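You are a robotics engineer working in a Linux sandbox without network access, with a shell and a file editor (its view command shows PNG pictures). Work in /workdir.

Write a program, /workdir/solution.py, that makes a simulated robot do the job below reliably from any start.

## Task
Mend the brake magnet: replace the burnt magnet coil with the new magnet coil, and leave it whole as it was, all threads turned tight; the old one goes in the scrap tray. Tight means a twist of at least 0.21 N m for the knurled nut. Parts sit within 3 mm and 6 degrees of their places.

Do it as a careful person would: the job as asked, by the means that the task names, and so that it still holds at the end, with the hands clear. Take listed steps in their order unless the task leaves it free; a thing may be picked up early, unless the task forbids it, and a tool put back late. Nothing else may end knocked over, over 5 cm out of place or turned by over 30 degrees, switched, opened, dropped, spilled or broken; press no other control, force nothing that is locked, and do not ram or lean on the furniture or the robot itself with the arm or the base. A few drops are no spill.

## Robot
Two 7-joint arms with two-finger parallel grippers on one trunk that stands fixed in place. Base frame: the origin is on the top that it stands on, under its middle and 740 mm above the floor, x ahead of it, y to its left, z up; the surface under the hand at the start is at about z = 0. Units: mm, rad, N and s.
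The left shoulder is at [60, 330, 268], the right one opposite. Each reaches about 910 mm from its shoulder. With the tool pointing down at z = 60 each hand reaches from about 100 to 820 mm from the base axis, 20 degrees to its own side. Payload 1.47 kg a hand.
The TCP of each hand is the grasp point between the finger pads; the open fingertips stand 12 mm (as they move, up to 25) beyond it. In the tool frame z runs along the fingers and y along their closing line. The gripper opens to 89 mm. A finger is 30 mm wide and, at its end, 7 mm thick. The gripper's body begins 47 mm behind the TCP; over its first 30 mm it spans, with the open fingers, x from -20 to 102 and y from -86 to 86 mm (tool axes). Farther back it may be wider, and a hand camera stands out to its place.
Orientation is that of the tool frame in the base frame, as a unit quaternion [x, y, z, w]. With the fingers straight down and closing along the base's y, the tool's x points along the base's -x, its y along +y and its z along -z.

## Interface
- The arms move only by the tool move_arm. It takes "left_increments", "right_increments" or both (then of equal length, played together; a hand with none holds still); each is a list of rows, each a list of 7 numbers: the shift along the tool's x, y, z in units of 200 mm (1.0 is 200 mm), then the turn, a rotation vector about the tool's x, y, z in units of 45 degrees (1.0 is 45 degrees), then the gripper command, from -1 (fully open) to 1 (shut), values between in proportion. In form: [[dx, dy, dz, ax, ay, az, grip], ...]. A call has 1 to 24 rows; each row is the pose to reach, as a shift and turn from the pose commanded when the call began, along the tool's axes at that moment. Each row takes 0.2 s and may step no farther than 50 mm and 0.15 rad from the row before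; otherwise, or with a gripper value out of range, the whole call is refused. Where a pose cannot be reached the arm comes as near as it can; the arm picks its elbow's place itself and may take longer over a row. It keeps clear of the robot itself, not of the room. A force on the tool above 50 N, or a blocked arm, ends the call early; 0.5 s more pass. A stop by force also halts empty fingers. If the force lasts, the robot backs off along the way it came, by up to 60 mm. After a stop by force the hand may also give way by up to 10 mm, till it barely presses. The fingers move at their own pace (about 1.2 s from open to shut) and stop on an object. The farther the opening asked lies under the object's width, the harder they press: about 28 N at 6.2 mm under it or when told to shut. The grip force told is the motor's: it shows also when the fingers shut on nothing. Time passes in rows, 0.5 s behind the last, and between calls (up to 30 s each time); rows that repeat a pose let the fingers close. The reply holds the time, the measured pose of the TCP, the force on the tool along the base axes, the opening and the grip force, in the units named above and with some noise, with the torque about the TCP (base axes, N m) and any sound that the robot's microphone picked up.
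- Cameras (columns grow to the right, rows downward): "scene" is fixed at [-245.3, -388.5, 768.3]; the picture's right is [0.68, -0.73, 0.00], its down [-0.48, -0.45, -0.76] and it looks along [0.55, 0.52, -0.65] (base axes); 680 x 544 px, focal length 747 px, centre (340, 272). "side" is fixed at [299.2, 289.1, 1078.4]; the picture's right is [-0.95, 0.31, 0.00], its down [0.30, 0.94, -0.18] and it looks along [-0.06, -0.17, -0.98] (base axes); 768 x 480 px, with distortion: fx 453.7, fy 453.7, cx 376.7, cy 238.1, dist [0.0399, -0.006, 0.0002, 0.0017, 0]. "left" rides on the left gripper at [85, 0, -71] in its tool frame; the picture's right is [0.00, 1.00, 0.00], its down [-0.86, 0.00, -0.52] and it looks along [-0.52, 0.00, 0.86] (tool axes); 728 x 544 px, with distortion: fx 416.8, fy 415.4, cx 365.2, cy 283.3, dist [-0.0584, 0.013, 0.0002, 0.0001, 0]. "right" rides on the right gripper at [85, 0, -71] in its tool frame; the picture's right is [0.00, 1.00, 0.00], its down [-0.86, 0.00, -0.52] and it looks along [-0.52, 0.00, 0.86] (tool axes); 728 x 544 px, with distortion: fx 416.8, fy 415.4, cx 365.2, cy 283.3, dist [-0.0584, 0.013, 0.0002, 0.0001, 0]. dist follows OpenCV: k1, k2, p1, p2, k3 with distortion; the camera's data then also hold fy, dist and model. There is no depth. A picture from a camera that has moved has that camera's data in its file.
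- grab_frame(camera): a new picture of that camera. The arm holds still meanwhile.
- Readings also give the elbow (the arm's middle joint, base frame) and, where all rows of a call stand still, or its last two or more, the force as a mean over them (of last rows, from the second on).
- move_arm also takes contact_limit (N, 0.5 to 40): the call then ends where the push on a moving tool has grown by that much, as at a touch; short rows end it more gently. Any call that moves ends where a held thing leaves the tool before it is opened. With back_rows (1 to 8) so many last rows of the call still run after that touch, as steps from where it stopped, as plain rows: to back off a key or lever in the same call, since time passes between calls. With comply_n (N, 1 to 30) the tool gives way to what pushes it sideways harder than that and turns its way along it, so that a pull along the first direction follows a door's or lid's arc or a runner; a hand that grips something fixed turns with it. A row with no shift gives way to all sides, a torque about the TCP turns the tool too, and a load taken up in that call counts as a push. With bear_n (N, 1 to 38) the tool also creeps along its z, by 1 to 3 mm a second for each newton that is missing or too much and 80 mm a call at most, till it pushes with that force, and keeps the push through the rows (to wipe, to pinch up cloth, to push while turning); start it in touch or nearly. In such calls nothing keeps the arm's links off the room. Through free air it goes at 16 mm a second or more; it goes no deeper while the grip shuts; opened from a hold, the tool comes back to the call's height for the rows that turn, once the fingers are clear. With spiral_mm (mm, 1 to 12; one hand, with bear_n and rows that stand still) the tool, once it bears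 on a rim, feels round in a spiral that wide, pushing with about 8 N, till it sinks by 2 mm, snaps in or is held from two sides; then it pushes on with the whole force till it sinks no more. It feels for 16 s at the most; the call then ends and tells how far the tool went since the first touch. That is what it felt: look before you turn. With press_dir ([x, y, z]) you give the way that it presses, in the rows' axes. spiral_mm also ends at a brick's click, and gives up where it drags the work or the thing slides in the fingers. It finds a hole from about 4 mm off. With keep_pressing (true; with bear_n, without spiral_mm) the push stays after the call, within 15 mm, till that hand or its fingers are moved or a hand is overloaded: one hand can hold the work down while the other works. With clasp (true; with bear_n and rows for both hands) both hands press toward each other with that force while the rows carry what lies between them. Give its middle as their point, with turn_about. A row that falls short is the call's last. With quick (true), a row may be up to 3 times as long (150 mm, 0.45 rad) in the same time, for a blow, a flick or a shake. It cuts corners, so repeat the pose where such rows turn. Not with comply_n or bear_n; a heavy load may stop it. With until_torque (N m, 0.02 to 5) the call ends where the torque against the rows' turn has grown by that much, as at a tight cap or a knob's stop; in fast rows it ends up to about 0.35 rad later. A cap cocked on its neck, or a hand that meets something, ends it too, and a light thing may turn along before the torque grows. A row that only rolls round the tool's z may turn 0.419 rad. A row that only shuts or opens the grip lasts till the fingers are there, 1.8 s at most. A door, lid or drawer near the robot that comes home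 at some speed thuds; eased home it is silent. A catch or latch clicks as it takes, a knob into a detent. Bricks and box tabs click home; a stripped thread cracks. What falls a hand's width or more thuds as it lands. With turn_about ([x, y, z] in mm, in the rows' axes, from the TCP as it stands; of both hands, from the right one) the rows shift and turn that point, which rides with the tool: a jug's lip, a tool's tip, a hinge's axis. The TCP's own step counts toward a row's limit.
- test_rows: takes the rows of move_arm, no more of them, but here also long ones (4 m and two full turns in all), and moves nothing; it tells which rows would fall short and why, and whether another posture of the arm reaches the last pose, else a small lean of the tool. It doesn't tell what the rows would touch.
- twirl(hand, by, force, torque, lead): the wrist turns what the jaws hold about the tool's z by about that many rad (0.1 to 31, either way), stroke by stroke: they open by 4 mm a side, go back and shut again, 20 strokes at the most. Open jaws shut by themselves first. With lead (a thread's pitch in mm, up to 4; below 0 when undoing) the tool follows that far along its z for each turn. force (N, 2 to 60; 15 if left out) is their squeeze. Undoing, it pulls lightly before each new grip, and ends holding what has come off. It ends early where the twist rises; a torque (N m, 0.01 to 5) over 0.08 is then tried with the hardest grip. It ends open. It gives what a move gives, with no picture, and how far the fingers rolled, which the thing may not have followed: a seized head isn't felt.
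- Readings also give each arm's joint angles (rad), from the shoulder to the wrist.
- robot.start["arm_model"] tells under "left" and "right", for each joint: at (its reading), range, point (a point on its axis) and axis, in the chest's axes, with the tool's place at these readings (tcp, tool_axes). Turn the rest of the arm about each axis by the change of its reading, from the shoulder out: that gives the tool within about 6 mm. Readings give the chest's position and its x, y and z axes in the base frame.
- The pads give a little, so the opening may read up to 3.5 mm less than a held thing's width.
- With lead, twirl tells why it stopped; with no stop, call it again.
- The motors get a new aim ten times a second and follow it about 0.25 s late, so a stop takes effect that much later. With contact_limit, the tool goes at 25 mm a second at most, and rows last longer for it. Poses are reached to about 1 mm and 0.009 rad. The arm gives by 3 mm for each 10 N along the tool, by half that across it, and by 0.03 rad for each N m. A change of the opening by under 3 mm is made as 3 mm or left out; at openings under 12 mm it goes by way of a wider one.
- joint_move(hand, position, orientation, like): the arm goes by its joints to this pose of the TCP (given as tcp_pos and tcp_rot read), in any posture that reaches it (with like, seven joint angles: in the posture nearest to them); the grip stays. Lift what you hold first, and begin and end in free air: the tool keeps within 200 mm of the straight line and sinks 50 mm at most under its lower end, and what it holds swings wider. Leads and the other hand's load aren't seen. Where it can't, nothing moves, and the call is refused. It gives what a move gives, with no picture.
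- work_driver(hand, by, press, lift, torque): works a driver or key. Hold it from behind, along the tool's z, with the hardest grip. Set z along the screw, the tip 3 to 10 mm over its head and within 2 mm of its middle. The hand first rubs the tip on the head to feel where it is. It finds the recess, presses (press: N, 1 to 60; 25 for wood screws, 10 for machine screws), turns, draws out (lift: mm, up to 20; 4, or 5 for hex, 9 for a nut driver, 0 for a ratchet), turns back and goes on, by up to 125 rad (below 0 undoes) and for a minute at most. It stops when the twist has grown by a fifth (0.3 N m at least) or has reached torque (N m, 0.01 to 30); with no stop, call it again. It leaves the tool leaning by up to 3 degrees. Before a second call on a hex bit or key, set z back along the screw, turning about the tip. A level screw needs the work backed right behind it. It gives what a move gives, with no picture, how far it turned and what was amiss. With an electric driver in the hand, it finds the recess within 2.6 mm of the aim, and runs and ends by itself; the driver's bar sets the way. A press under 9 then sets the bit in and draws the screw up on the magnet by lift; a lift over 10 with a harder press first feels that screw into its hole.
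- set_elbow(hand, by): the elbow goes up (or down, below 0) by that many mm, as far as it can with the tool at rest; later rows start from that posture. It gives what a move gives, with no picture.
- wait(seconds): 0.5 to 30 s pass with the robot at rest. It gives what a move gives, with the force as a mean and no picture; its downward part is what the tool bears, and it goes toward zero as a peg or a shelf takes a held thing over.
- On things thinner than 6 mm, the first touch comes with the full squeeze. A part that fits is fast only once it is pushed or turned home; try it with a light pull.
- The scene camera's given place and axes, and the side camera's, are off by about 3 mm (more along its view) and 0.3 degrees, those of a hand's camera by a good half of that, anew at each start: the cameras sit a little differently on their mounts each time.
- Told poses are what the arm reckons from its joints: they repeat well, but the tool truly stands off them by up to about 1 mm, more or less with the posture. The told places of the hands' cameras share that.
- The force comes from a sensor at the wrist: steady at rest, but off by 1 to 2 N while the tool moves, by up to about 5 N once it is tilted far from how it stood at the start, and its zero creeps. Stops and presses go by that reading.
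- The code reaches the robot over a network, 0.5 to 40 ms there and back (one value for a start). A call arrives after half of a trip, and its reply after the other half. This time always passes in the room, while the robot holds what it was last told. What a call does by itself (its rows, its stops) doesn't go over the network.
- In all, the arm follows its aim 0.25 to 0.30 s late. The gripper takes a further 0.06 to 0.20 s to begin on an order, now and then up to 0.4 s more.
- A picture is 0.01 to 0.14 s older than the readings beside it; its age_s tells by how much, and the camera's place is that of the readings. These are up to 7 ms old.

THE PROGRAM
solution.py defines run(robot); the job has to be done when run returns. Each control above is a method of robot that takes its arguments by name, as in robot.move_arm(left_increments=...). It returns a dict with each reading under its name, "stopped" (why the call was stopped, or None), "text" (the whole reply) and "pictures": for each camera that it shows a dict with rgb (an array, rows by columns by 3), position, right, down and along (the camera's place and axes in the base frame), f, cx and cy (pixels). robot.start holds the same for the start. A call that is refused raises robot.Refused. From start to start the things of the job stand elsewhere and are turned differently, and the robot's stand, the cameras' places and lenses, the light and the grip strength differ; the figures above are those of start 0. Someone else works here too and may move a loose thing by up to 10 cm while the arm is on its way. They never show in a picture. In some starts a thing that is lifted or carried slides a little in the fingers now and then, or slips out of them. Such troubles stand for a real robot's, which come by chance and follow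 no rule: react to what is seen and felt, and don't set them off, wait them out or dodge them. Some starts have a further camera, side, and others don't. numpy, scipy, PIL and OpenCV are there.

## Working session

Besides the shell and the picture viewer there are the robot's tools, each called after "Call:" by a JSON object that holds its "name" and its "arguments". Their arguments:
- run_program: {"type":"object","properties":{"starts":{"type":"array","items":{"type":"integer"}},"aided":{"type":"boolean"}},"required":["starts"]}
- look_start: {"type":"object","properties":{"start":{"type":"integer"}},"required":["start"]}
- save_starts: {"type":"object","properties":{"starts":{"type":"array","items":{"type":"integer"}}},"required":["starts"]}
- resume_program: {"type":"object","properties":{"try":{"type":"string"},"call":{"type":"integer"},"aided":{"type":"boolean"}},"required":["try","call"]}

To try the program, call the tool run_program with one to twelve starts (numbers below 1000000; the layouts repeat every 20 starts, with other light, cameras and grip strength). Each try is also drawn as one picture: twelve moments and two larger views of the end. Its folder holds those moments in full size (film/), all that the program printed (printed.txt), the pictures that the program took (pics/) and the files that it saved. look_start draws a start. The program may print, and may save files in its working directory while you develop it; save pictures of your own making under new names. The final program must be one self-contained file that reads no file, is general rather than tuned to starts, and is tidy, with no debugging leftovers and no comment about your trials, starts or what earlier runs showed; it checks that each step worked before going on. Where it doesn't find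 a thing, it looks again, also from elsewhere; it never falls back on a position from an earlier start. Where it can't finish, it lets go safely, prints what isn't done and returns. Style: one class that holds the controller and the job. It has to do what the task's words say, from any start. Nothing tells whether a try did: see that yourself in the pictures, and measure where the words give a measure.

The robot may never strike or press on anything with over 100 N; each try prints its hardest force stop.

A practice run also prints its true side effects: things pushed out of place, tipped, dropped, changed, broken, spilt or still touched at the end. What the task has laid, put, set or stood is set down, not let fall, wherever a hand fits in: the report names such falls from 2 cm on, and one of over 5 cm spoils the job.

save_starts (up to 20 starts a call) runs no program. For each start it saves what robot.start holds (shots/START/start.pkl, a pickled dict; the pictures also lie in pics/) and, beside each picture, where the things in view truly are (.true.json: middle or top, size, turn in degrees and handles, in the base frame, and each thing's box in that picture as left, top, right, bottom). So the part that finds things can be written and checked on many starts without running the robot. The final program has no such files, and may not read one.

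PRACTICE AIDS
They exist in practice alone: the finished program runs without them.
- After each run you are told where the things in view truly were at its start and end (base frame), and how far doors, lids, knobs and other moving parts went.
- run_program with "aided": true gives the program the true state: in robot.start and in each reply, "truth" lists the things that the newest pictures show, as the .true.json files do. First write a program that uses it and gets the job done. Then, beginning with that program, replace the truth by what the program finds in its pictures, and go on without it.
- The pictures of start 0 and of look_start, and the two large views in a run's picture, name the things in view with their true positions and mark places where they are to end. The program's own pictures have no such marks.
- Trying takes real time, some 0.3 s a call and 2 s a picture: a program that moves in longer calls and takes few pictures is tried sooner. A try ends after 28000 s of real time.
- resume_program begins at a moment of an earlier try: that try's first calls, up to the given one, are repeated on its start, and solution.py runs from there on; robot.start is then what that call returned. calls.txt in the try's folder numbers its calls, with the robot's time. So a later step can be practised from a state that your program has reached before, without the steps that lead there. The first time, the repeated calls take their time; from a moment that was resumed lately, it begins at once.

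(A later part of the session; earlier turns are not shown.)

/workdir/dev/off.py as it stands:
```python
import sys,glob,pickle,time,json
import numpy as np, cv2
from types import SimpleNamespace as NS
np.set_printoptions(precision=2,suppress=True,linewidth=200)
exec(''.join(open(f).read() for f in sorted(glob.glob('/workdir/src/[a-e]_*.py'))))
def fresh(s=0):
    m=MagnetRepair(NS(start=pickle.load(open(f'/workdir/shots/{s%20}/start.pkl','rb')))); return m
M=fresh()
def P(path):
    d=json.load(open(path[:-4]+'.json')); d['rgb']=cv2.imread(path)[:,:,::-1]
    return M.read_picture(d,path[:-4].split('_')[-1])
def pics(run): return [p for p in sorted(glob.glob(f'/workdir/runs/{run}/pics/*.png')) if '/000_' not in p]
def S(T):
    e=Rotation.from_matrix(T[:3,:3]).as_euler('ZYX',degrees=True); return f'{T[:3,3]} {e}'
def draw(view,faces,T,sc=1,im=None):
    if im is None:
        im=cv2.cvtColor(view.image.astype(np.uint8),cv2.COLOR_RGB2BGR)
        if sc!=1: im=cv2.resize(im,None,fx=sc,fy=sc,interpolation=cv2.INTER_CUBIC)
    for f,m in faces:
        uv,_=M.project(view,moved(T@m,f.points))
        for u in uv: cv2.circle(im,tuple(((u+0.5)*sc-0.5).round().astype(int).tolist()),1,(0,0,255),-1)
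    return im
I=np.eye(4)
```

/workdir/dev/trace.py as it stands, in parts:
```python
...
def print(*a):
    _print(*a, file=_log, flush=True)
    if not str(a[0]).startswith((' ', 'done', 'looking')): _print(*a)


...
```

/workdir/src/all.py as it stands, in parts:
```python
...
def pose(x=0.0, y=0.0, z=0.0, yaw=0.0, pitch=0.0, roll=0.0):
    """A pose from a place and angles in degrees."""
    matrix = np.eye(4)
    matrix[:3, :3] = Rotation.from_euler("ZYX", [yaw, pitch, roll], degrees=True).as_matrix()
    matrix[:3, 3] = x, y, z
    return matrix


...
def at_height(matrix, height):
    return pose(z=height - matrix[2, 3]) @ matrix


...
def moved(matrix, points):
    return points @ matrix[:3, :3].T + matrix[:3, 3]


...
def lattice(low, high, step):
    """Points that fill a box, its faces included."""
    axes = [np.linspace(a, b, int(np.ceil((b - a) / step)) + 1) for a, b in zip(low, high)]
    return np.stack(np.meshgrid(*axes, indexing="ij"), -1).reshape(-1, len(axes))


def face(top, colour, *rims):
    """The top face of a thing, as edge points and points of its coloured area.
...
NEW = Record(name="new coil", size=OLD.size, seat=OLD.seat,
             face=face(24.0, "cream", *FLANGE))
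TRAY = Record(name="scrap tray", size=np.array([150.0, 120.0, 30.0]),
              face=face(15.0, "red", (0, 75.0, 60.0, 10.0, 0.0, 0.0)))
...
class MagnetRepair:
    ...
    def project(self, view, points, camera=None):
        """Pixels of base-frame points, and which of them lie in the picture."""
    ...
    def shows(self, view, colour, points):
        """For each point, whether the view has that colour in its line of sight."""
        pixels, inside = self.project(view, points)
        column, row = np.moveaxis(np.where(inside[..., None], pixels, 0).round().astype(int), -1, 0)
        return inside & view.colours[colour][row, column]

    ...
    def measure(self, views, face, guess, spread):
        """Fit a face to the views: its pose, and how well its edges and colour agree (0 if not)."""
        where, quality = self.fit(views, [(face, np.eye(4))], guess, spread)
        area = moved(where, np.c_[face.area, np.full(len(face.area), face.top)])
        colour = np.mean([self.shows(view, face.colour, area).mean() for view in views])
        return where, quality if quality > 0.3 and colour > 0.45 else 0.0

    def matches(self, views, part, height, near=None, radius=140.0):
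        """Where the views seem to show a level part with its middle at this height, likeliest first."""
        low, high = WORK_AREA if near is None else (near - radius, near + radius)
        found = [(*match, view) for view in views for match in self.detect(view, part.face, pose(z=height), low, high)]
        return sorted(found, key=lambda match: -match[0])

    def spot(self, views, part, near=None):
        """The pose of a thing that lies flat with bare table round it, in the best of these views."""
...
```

View /workdir/view/m.png

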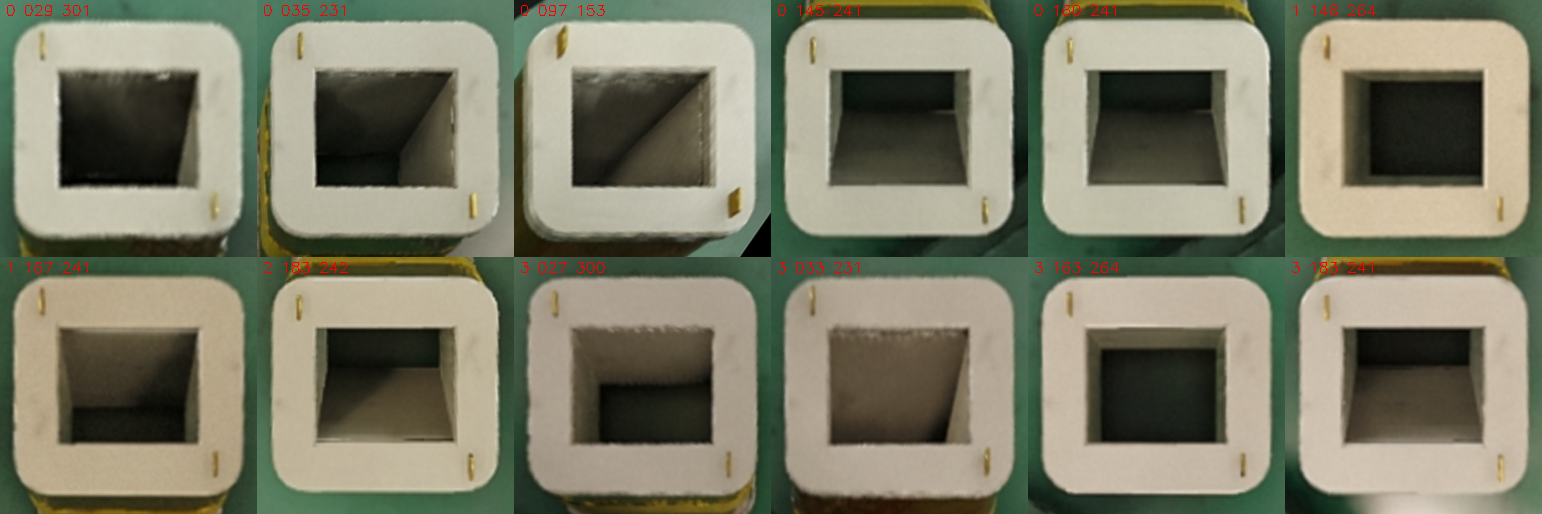

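```bash
cd /workdir && cat > dev/t_tab2.py <<'EOF'
exec(open('/workdir/dev/off.py').read())
def stat(v,w,sx):
    im=v.image; warm=np.log(cv2.GaussianBlur(im,(0,0),0.8)+6); warm=warm[...,1]-warm[...,2]
    def at(pts):
        px,ins=M.project(v,moved(w,pts)); px=np.where(ins[:,None],px,0).round().astype(int); return warm[px[:,1],px[:,0]]
    base=np.median(at(np.c_[NEW.face.area,np.full(len(NEW.face.area),24)]))
    return [np.max(at(lattice((18.5,20,24),(21.5,23,25.5),0.5)*(s*sx,s,1)))-base for s in (1,-1)]
for run in ['013_start0','014_start1','014_start2','014_start3','017_start4','017_start5','017_start6','017_start11','017_start12','017_start8']:
    M=fresh()
    for p in pics(run)[:22]:
        v=P(p)
        if v.camera not in('left','right'): continue
        w=M.spot([v],NEW)
        if w is None: continue
        e=moved(inv(w),v.told[:3,3])
        print(run,p[-13:-4],round(norm(e)),round(e[2]/norm(e),2),np.array(stat(v,w,1)),np.array(stat(v,w,-1)))
EOF
timeout 550 python3 dev/t_tab2.py
```

```text
013_start0 009_right 422 0.89 [0.21 0.17] [0.   0.01]
013_start0 012_right 419 0.9 [0.19 0.14] [-0.01  0.01]
013_start0 016_right 436 0.87 [0.18 0.13] [-0.01  0.02]
013_start0 019_right 378 1.0 [0.18 0.16] [-0.01  0.01]
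013_start0 029_right 319 0.87 [0.24 0.18] [-0.01  0.01]
013_start0 035_right 232 0.89 [0.45 0.44] [-0.    0.02]
013_start0 097_right 217 0.59 [1.09 0.89] [-0.01  0.03]
013_start0 145_right 232 0.93 [0.29 0.37] [-0.01  0.01]
013_start0 156_right 348 0.97 [0.12 0.16] [-0.01  0.01]
013_start0 160_right 233 0.93 [0.27 0.36] [-0.01  0.01]
014_start1 007_right 455 0.83 [0.27 0.29] [0.01 0.  ]
014_start1 010_right 390 0.97 [0.19 0.21] [-0. -0.]
014_start1 014_right 391 0.96 [0.18 0.18] [0. 0.]
014_start1 017_right 437 0.86 [0.14 0.15] [0. 0.]
014_start1 148_right 241 1.0 [0.3  0.36] [0.01 0.01]
014_start1 167_right 234 0.93 [0.33 0.27] [0. 0.]
014_start2 007_right 435 0.87 [0.34 0.29] [0. 0.]
014_start2 010_right 383 0.99 [0.21 0.2 ] [-0.    0.01]
014_start2 014_right 395 0.96 [0.22 0.26] [-0.    0.01]
014_start2 017_right 421 0.9 [0.14 0.19] [ 0. -0.]
014_start2 183_right 233 0.94 [0.35 0.4 ] [-0.    0.01]
014_start3 007_right 421 0.9 [0.28 0.25] [0.01 0.01]
014_start3 010_right 378 1.0 [0.17 0.16] [0.   0.01]
014_start3 014_right 410 0.92 [0.14 0.13] [0.   0.01]
014_start3 017_right 424 0.89 [0.14 0.12] [0.   0.01]
014_start3 027_right 288 0.96 [0.32 0.27] [0.01 0.01]
014_start3 033_right 252 0.82 [0.39 0.23] [0.   0.01]
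014_start3 163_right 241 1.0 [0.25 0.29] [0.01 0.  ]
014_start3 183_right 233 0.93 [0.26 0.3 ] [ 0.01 -0.  ]
017_start4 016_right 441 0.89 [0.11 0.14] [ 0.01 -0.  ]
017_start4 019_right 500 0.78 [0.07 0.09] [0. 0.]
017_start4 023_right 444 0.88 [0.07 0.08] [0. 0.]
017_start4 044_right 411 0.5 [0.22 0.23] [0.01 0.05]
017_start5 008_right 467 0.84 [0.12 0.09] [ 0.02 -0.  ]
017_start5 011_right 403 0.97 [0.09 0.13] [ 0.01 -0.  ]
017_start5 015_right 401 0.98 [0.12 0.1 ] [-0.    0.01]
017_start5 018_right 458 0.86 [0.08 0.11] [0. 0.]
017_start5 021_right 443 0.89 [0.09 0.1 ] [0.01 0.  ]
017_start5 025_right 569 0.69 [0.09 0.08] [0.01 0.  ]
017_start5 035_right 301 0.92 [0.11 0.27] [0.01 0.  ]
017_start5 038_right 265 0.78 [0.4  0.37] [0.01 0.  ]
017_start5 043_right 264 0.78 [0.24 0.3 ] [0.01 0.12]
017_start5 047_right 274 0.79 [0.2  0.28] [0.01 0.  ]
017_start6 009_right 493 0.8 [0.16 0.16] [ 0. -0.]
017_start6 012_right 416 0.94 [0.14 0.15] [0.   0.01]
017_start6 016_right 401 0.98 [0.19 0.15] [ 0.01 -0.  ]
017_start6 019_right 468 0.84 [0.12 0.12] [ 0. -0.]
017_start6 022_right 463 0.85 [0.1  0.09] [0. 0.]
017_start6 026_right 598 0.66 [0.08 0.09] [0. 0.]
017_start6 050_right 337 0.65 [0.22 0.2 ] [-0.04  0.  ]
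017_start11 008_right 457 0.86 [0.17 0.17] [0.01 0.  ]
017_start11 011_right 400 0.98 [0.17 0.13] [0.01 0.  ]
017_start11 015_right 420 0.93 [0.18 0.16] [ 0.01 -0.  ]
017_start11 018_right 492 0.8 [0.11 0.11] [ 0.01 -0.  ]
017_start11 022_right 457 0.86 [0.11 0.1 ] [ 0. -0.]
017_start11 025_right 593 0.66 [0.09 0.08] [0. 0.]
017_start11 043_right 302 0.68 [0.18 0.29] [ 0.01 -0.  ]
017_start11 047_right 311 0.7 [0.2  0.25] [ 0.01 -0.  ]
017_start12 008_right 537 0.73 [0.07 0.12] [-0.    0.02]
017_start12 011_right 449 0.88 [0.15 0.12] [0.   0.02]
017_start12 018_right 448 0.88 [0.15 0.12] [-0.01  0.01]
017_start12 022_right 477 0.82 [0.1  0.08] [0.   0.01]
017_start8 009_right 405 0.97 [0.21 0.18] [-0.  0.]
017_start8 012_right 413 0.95 [0.19 0.17] [0.01 0.  ]
017_start8 019_right 463 0.85 [0.15 0.12] [ 0.01 -0.  ]
017_start8 023_right 401 0.98 [0.17 0.2 ] [ 0.01 -0.  ]
017_start8 026_right 467 0.84 [0.15 0.14] [0.01 0.  ]
017_start8 036_right 322 0.86 [0.36 0.3 ] [ 0.01 -0.  ]
017_start8 042_right 234 0.89 [0.54 0.67] [0.01 0.  ]
017_start8 117_right 209 0.77 [0.87 0.84] [ 0.02 -0.01]
017_start8 129_right 330 0.84 [0.32 0.34] [ 0. -0.]
017_start8 135_right 369 0.94 [0.29 0.25] [0.01 0.03]
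017_start8 138_right 411 0.84 [0.22 0.19] [ 0.01 -0.01]
017_start8 141_right 437 0.79 [0.16 0.11] [ 0.01 -0.  ]
```

```bash
cd /workdir && grep -n "find_tray" runs/017_start*/trace.txt | grep " pic " | awk '{print $1,$2,$4}' | tr '\n' ';' | cut -c1-3000; echo; grep -c "looking for the scrap" runs/017_start*/trace.txt; cat > dev/t_tray.py <<'EOF'
exec(open('/workdir/dev/off.py').read())
out=[]
for s in (2,0,4,5,6,8,11,12):
    run=f'017_start{s}'
    ps=sorted(pics(run),key=lambda p:int(p.split('/')[-1].split('_')[0]))
    log=[l for l in open(f'/workdir/runs/{run}/trace.txt') if ' pic ' in l]
    k=0
    for p,l in zip(ps,log):
        if 'find_tray' in l and k<2:
            k+=1
            v=P(p); c=v.told[:2,3]+v.told[:2,2]*(v.told[2,3]-15)/-v.told[2,2]
            ms=M.matches([v],TRAY,15.0,c,200)
            q=M.measure([v],TRAY.face,ms[0][1],(5,5,0.01,1e-4,1e-4,0.1)) if ms else None
            w=M.spot([v],TRAY,c)
            print(s,l.split()[:3],[round(m[0],2) for m in ms],q and round(q[1],2),None if w is None else S(w))
            out.append(cv2.resize(v.image.astype(np.uint8)[:,:,::-1],None,fx=0.5,fy=0.5))
out+= [out[0]*0]*(-len(out)%4)
cv2.imwrite('/workdir/view/m.png',np.vstack([np.hstack(out[k:k+4]) for k in range(0,len(out),4)]))
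EOF
python3 dev/t_tray.py
```

```text
runs/017_start0/trace.txt:122: .116 right;runs/017_start0/trace.txt:175: .152 right;runs/017_start0/trace.txt:250: .207 right;runs/017_start0/trace.txt:274: .229 left;runs/017_start0/trace.txt:301: .253 right;runs/017_start0/trace.txt:325: .275 left;runs/017_start0/trace.txt:352: .299 right;runs/017_start0/trace.txt:376: .321 left;runs/017_start0/trace.txt:451: .375 right;runs/017_start0/trace.txt:475: .397 left;runs/017_start0/trace.txt:550: .451 right;runs/017_start0/trace.txt:625: .506 right;runs/017_start0/trace.txt:649: .528 left;runs/017_start11/trace.txt:119: .113 right;runs/017_start11/trace.txt:164: .154 left;runs/017_start11/trace.txt:190: .177 right;runs/017_start11/trace.txt:227: .212 left;runs/017_start11/trace.txt:256: .238 right;runs/017_start11/trace.txt:290: .270 left;runs/017_start11/trace.txt:316: .293 right;runs/017_start11/trace.txt:353: .328 left;runs/017_start11/trace.txt:383: .355 right;runs/017_start11/trace.txt:417: .387 left;runs/017_start11/trace.txt:454: .421 right;runs/017_start11/trace.txt:491: .456 left;runs/017_start11/trace.txt:617: .543 right;runs/017_start11/trace.txt:653: .577 left;runs/017_start11/trace.txt:679: .600 right;runs/017_start11/trace.txt:715: .634 left;runs/017_start12/trace.txt:121: .115 right;runs/017_start12/trace.txt:145: .137 left;runs/017_start12/trace.txt:171: .160 right;runs/017_start12/trace.txt:245: .215 right;runs/017_start12/trace.txt:271: .239 left;runs/017_start12/trace.txt:297: .262 right;runs/017_start12/trace.txt:352: .297 right;runs/017_start2/trace.txt:120: .114 right;runs/017_start2/trace.txt:147: .139 left;runs/017_start2/trace.txt:202: .186 right;runs/017_start2/trace.txt:229: .211 left;runs/017_start2/trace.txt:285: .259 right;runs/017_start2/trace.txt:312: .284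 left;runs/017_start2/trace.txt:416: .363 right;runs/017_start2/trace.txt:504: .440 right;runs/017_start2/trace.txt:530: .464 left;runs/017_start2/trace.txt:585: .511 right;runs/017_start2/trace.txt:612: .536 left;runs/017_start2/trace.txt:705: .600 right;runs/017_start2/trace.txt:775: .671 right;runs/017_start2/trace.txt:806: .700 left;runs/017_start2/trace.txt:895: .760 right;runs/017_start2/trace.txt:957: .806 left;runs/017_start4/trace.txt:122: .116 right;runs/017_start4/trace.txt:143: .135 right;runs/017_start4/trace.txt:167: .156 right;runs/017_start4/trace.txt:188: .175 right;runs/017_start4/trace.txt:211: .195 right;runs/017_start4/trace.txt:233: .215 right;runs/017_start4/trace.txt:257: .236 right;runs/017_start4/trace.txt:281: .258 right;runs/017_start4/trace.txt:307: .281 right;runs/017_start4/trace.txt:331: .303 right;runs/017_start4/trace.txt:357: .326 right;runs/017_start4/trace.txt:381: .348 right;runs/017_start4/trace.txt:407: .371 right;runs/017_start4/trace.txt:431: .393 right;runs/017_start4/trace.txt:457: .416 right;runs/017_start4/trace.txt:481: .438 right;runs/017_start4/trace.txt:507: .461 right;runs/017_start4/trace.txt:531: .483 right;runs/017_start4/trace.txt:557: .506 right;runs/017_start4/t

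runs/017_start0/trace.txt:0
runs/017_start11/trace.txt:0
runs/017_start12/trace.txt:0
runs/017_start2/trace.txt:8
runs/017_start4/trace.txt:0
runs/017_start5/trace.txt:1
runs/017_start6/trace.txt:0
runs/017_start8/trace.txt:2
2 ['.114', 'pic', 'right'] [np.float64(0.48)] 0.31 [ 202.84 -199.05   15.  ] [89.8 -0.  -0. ]
2 ['.139', 'pic', 'left'] [np.float64(0.78)] 0.61 None
0 ['.116', 'pic', 'right'] [np.float64(0.55)] 0.46 [ 249.45 -148.33   15.  ] [89.91  0.   -0.  ]
0 ['.152', 'pic', 'right'] [np.float64(0.52)] 0.5 [ 249.59 -148.38   15.  ] [90.  0. -0.]
4 ['.116', 'pic', 'right'] [np.float64(0.59)] 0.59 [ 251.55 -347.83   15.  ] [90.48 -0.    0.  ]
4 ['.135', 'pic', 'right'] [np.float64(0.54)] 0.4 [ 250.34 -338.84   15.  ] [89.79  0.    0.  ]
5 ['.113', 'pic', 'right'] [np.float64(0.52)] 0.49 [ 150.54 -146.54   15.  ] [89.65 -0.   -0.  ]
5 ['.137', 'pic', 'left'] [np.float64(0.7)] 0.37 [ 150.33 -149.32   15.  ] [90.48 -0.    0.  ]
6 ['.118', 'pic', 'right'] [np.float64(0.58)] 0.38 [ 252.43 -149.7    15.  ] [89.96  0.    0.  ]
6 ['.140', 'pic', 'left'] [np.float64(0.62)] 0.54 [ 252.06 -150.11   15.  ] [89.83  0.    0.  ]
8 ['.132', 'pic', 'right'] [np.float64(0.73)] 0.66 [ 149.16 -198.21   15.  ] [89.66 -0.    0.  ]
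8 ['.199', 'pic', 'right'] [np.float64(0.53)] 0.61 [ 147.32 -200.15   15.  ] [89.76 -0.   -0.  ]
11 ['.113', 'pic', 'right'] [np.float64(0.55)] 0.57 [ 149.69 -198.94   15.  ] [90.06  0.    0.  ]
11 ['.154', 'pic', 'left'] [np.float64(0.83)] 0.88 [ 150.63 -201.19   15.  ] [89.95  0.   -0.  ]
12 ['.115', 'pic', 'right'] [np.float64(0.51)] 0.39 [200.02 -97.89  15.  ] [89.51 -0.   -0.  ]
12 ['.137', 'pic', 'left'] [np.float64(0.54)] 0.0 [ 200.25 -100.88   15.  ] [89.25  0.    0.  ]
```

View /workdir/view/m.png

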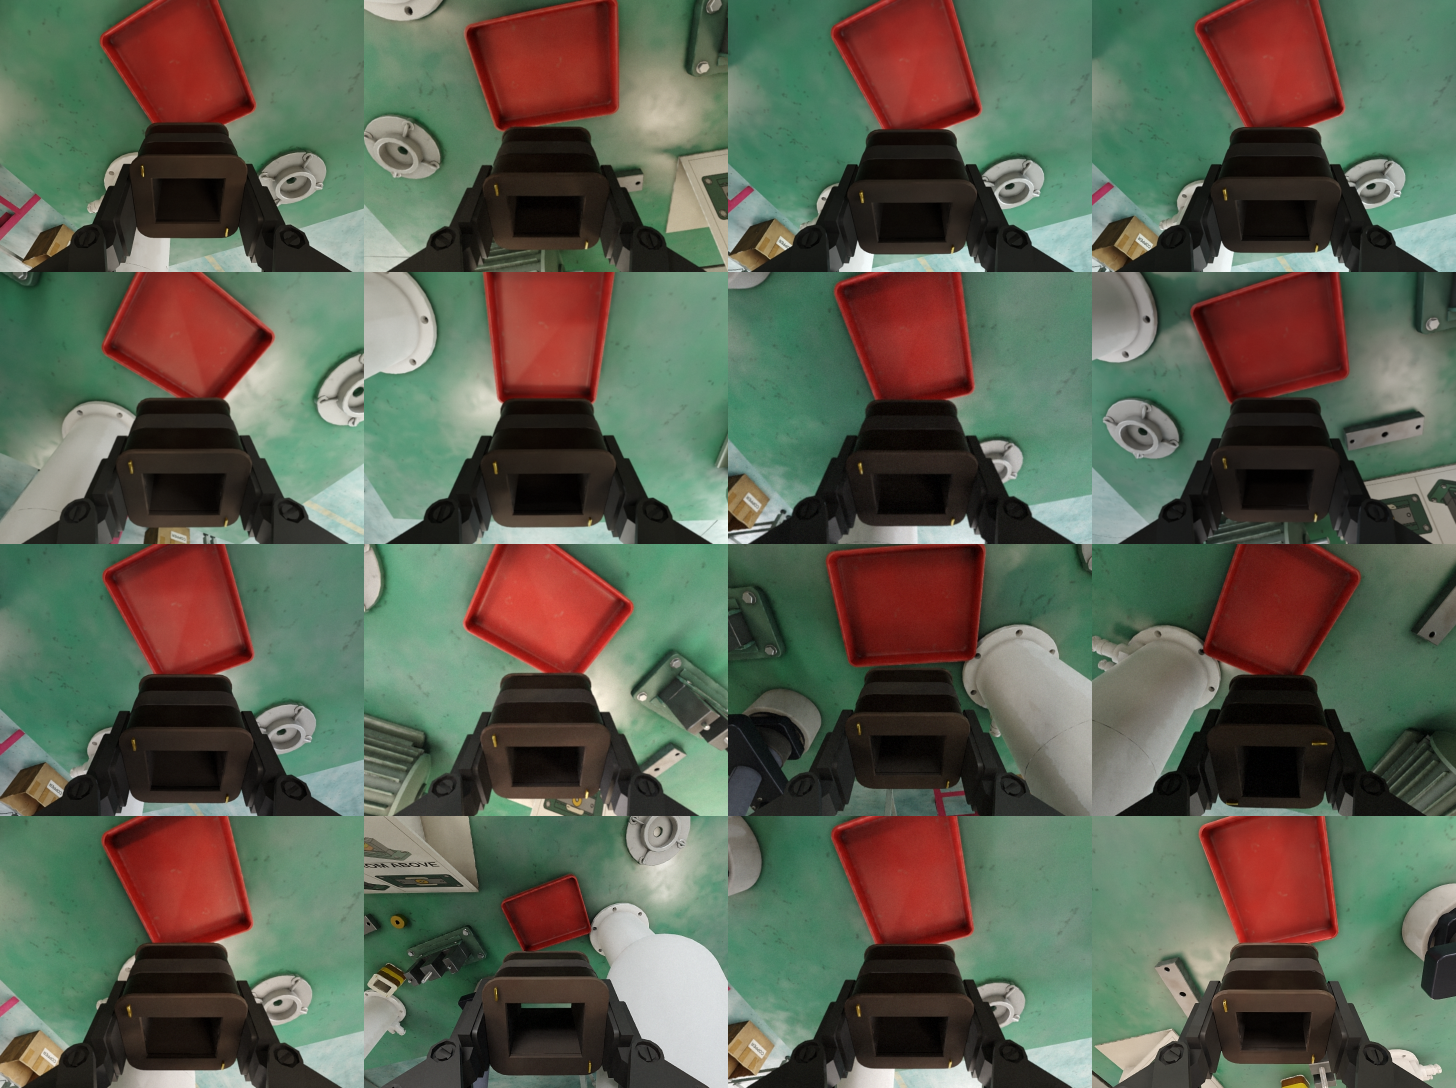

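```bash
cd /workdir && cat > dev/t_tray.py <<'EOF'
exec(open('/workdir/dev/off.py').read())
true={2:(200,-200),0:(250,-150),4:(250,-350),5:(150,-150),6:(250,-150),8:(150,-200),11:(150,-200),12:(200,-100)}
F=[face(15.0,"red",(0,75,60,r,d,sd)) for r,d,sd in ((10,0,0),(10,1,0),(10,1,28),(8,2,27))]
out=[]
for s in (2,0,4,5,6,8,11,12):
    run=f'017_start{s}'
    ps=sorted(pics(run),key=lambda p:int(p.split('/')[-1].split('_')[0]))
    log=[l for l in open(f'/workdir/runs/{run}/trace.txt') if ' pic ' in l]
    k=0
    for p,l in zip(ps,log):
        if 'find_tray' in l and k<2:
            k+=1
            v=P(p); c=np.array(true[s],float)
            ms=M.matches([v],TRAY,15.0,c)
            r=[M.measure([v],f,ms[0][1],(5,5,0.01,1e-4,1e-4,0.1)) for f in F]
            rim = TRAY.face.points[:, :2] + 15 * TRAY.face.normals[:, :2]
            around = moved(at_height(r[0][0], 0.0), np.c_[rim, np.zeros(len(rim))])
            px,ins=M.project(v,around); col=np.log(v.image[px[ins,1].astype(int),px[ins,0].astype(int)]+6)
            print(s,ms[0][1][:2,3]-c,[f'{w[:2,3]-c} {q:.2f}' for w,q in r],round(M.shows(v,'table',around).mean(),2),np.median(col[:,1:2]-col[:,[0,2]],0))
            if len(out)<4: out.append(draw(v,[(TRAY.face,I)],pose(*c,15,90))[:300,150:600])
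cv2.imwrite('/workdir/view/m.png',cv2.resize(np.vstack([np.hstack(out[k:k+2]) for k in range(0,4,2)]),None,fx=1.7,fy=1.7))
EOF
python3 dev/t_tray.py
```

```text
2 [4.1  1.04] ['[ 2.8  -1.16] 0.42', '[ 2.73 -1.35] 0.51', '[ 2.73 -1.35] 0.51', '[ 2.67 -1.14] 0.48'] 0.44 [0.26 0.27]
2 [ 1.04 -2.03] ['[ 0.49 -0.5 ] 0.61', '[ 0.72 -0.57] 0.72', '[ 0.72 -0.57] 0.72', '[ 0.75 -0.33] 0.52'] 0.1 [0.05 0.25]
0 [1.04 1.04] ['[-0.56  1.53] 0.47', '[-0.57  0.16] 0.53', '[-0.57  0.16] 0.53', '[-0.65  0.26] 0.57'] 0.52 [0.27 0.19]
0 [1.04 1.04] ['[-0.42  1.63] 0.50', '[-0.46  0.75] 0.51', '[-0.46  0.75] 0.51', '[-0.55  0.34] 0.55'] 0.49 [0.28 0.2 ]
4 [1.04 1.04] ['[1.55 2.17] 0.58', '[1.24 2.03] 0.47', '[1.24 2.03] 0.47', '[1.01 1.53] 0.47'] 0.35 [0.15 0.23]
4 [1.04 7.17] ['[0.31 8.27] 0.39', '[ 0.59 10.64] 0.34', '[ 0.59 10.64] 0.34', '[ 1.1  10.17] 0.33'] 0.4 [0.22 0.21]
5 [1.04 4.1 ] ['[0.54 3.47] 0.49', '[0.44 2.78] 0.49', '[0.44 2.78] 0.49', '[0.27 1.95] 0.40'] 0.5 [0.32 0.18]
5 [1.04 1.04] ['[0.33 0.75] 0.37', '[0.59 0.59] 0.52', '[0.59 0.59] 0.52', '[0.84 0.5 ] 0.62'] 0.33 [0.1  0.15]
6 [1.04 1.04] ['[2.33 0.35] 0.36', '[1.75 0.57] 0.40', '[1.75 0.57] 0.40', '[0.75 0.4 ] 0.51'] 0.46 [0.23 0.2 ]
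6 [1.04 1.04] ['[ 2.06 -0.1 ] 0.53', '[2.21 0.2 ] 0.66', '[2.21 0.2 ] 0.66', '[2.29 0.25] 0.63'] 0.37 [0.17 0.2 ]
8 [-2.03  1.04] ['[-0.84  1.79] 0.66', '[-1.38  2.37] 0.58', '[-1.38  2.37] 0.58', '[-1.85  2.56] 0.60'] 0.27 [0.18 0.25]
8 [-2.03  1.04] ['[-2.67 -0.14] 0.61', '[-2.63 -0.13] 0.47', '[-2.63 -0.13] 0.47', '[-2.56 -0.81] 0.00'] 0.44 [0.28 0.26]
11 [1.04 1.04] ['[-0.31  1.06] 0.57', '[-0.71  0.76] 0.38', '[-0.71  0.76] 0.38', '[-1.06  0.17] 0.43'] 0.42 [0.28 0.25]
11 [ 4.1  -2.03] ['[ 0.63 -1.19] 0.88', '[ 0.36 -1.12] 0.88', '[-0.26 -1.11] 0.85', '[-0.43 -1.01] 0.85'] 0.68 [0.27 0.22]
12 [1.04 1.04] ['[0.03 2.12] 0.38', '[-0.1   1.44] 0.50', '[-0.1   1.44] 0.50', '[-0.19  0.79] 0.50'] 0.44 [0.21 0.2 ]
12 [1.04 1.04] ['[ 0.25 -0.9 ] 0.35', '[ 0.3  -0.01] 0.51', '[ 0.3  -0.01] 0.51', '[0.35 0.61] 0.51'] 0.36 [0.18 0.21]
```

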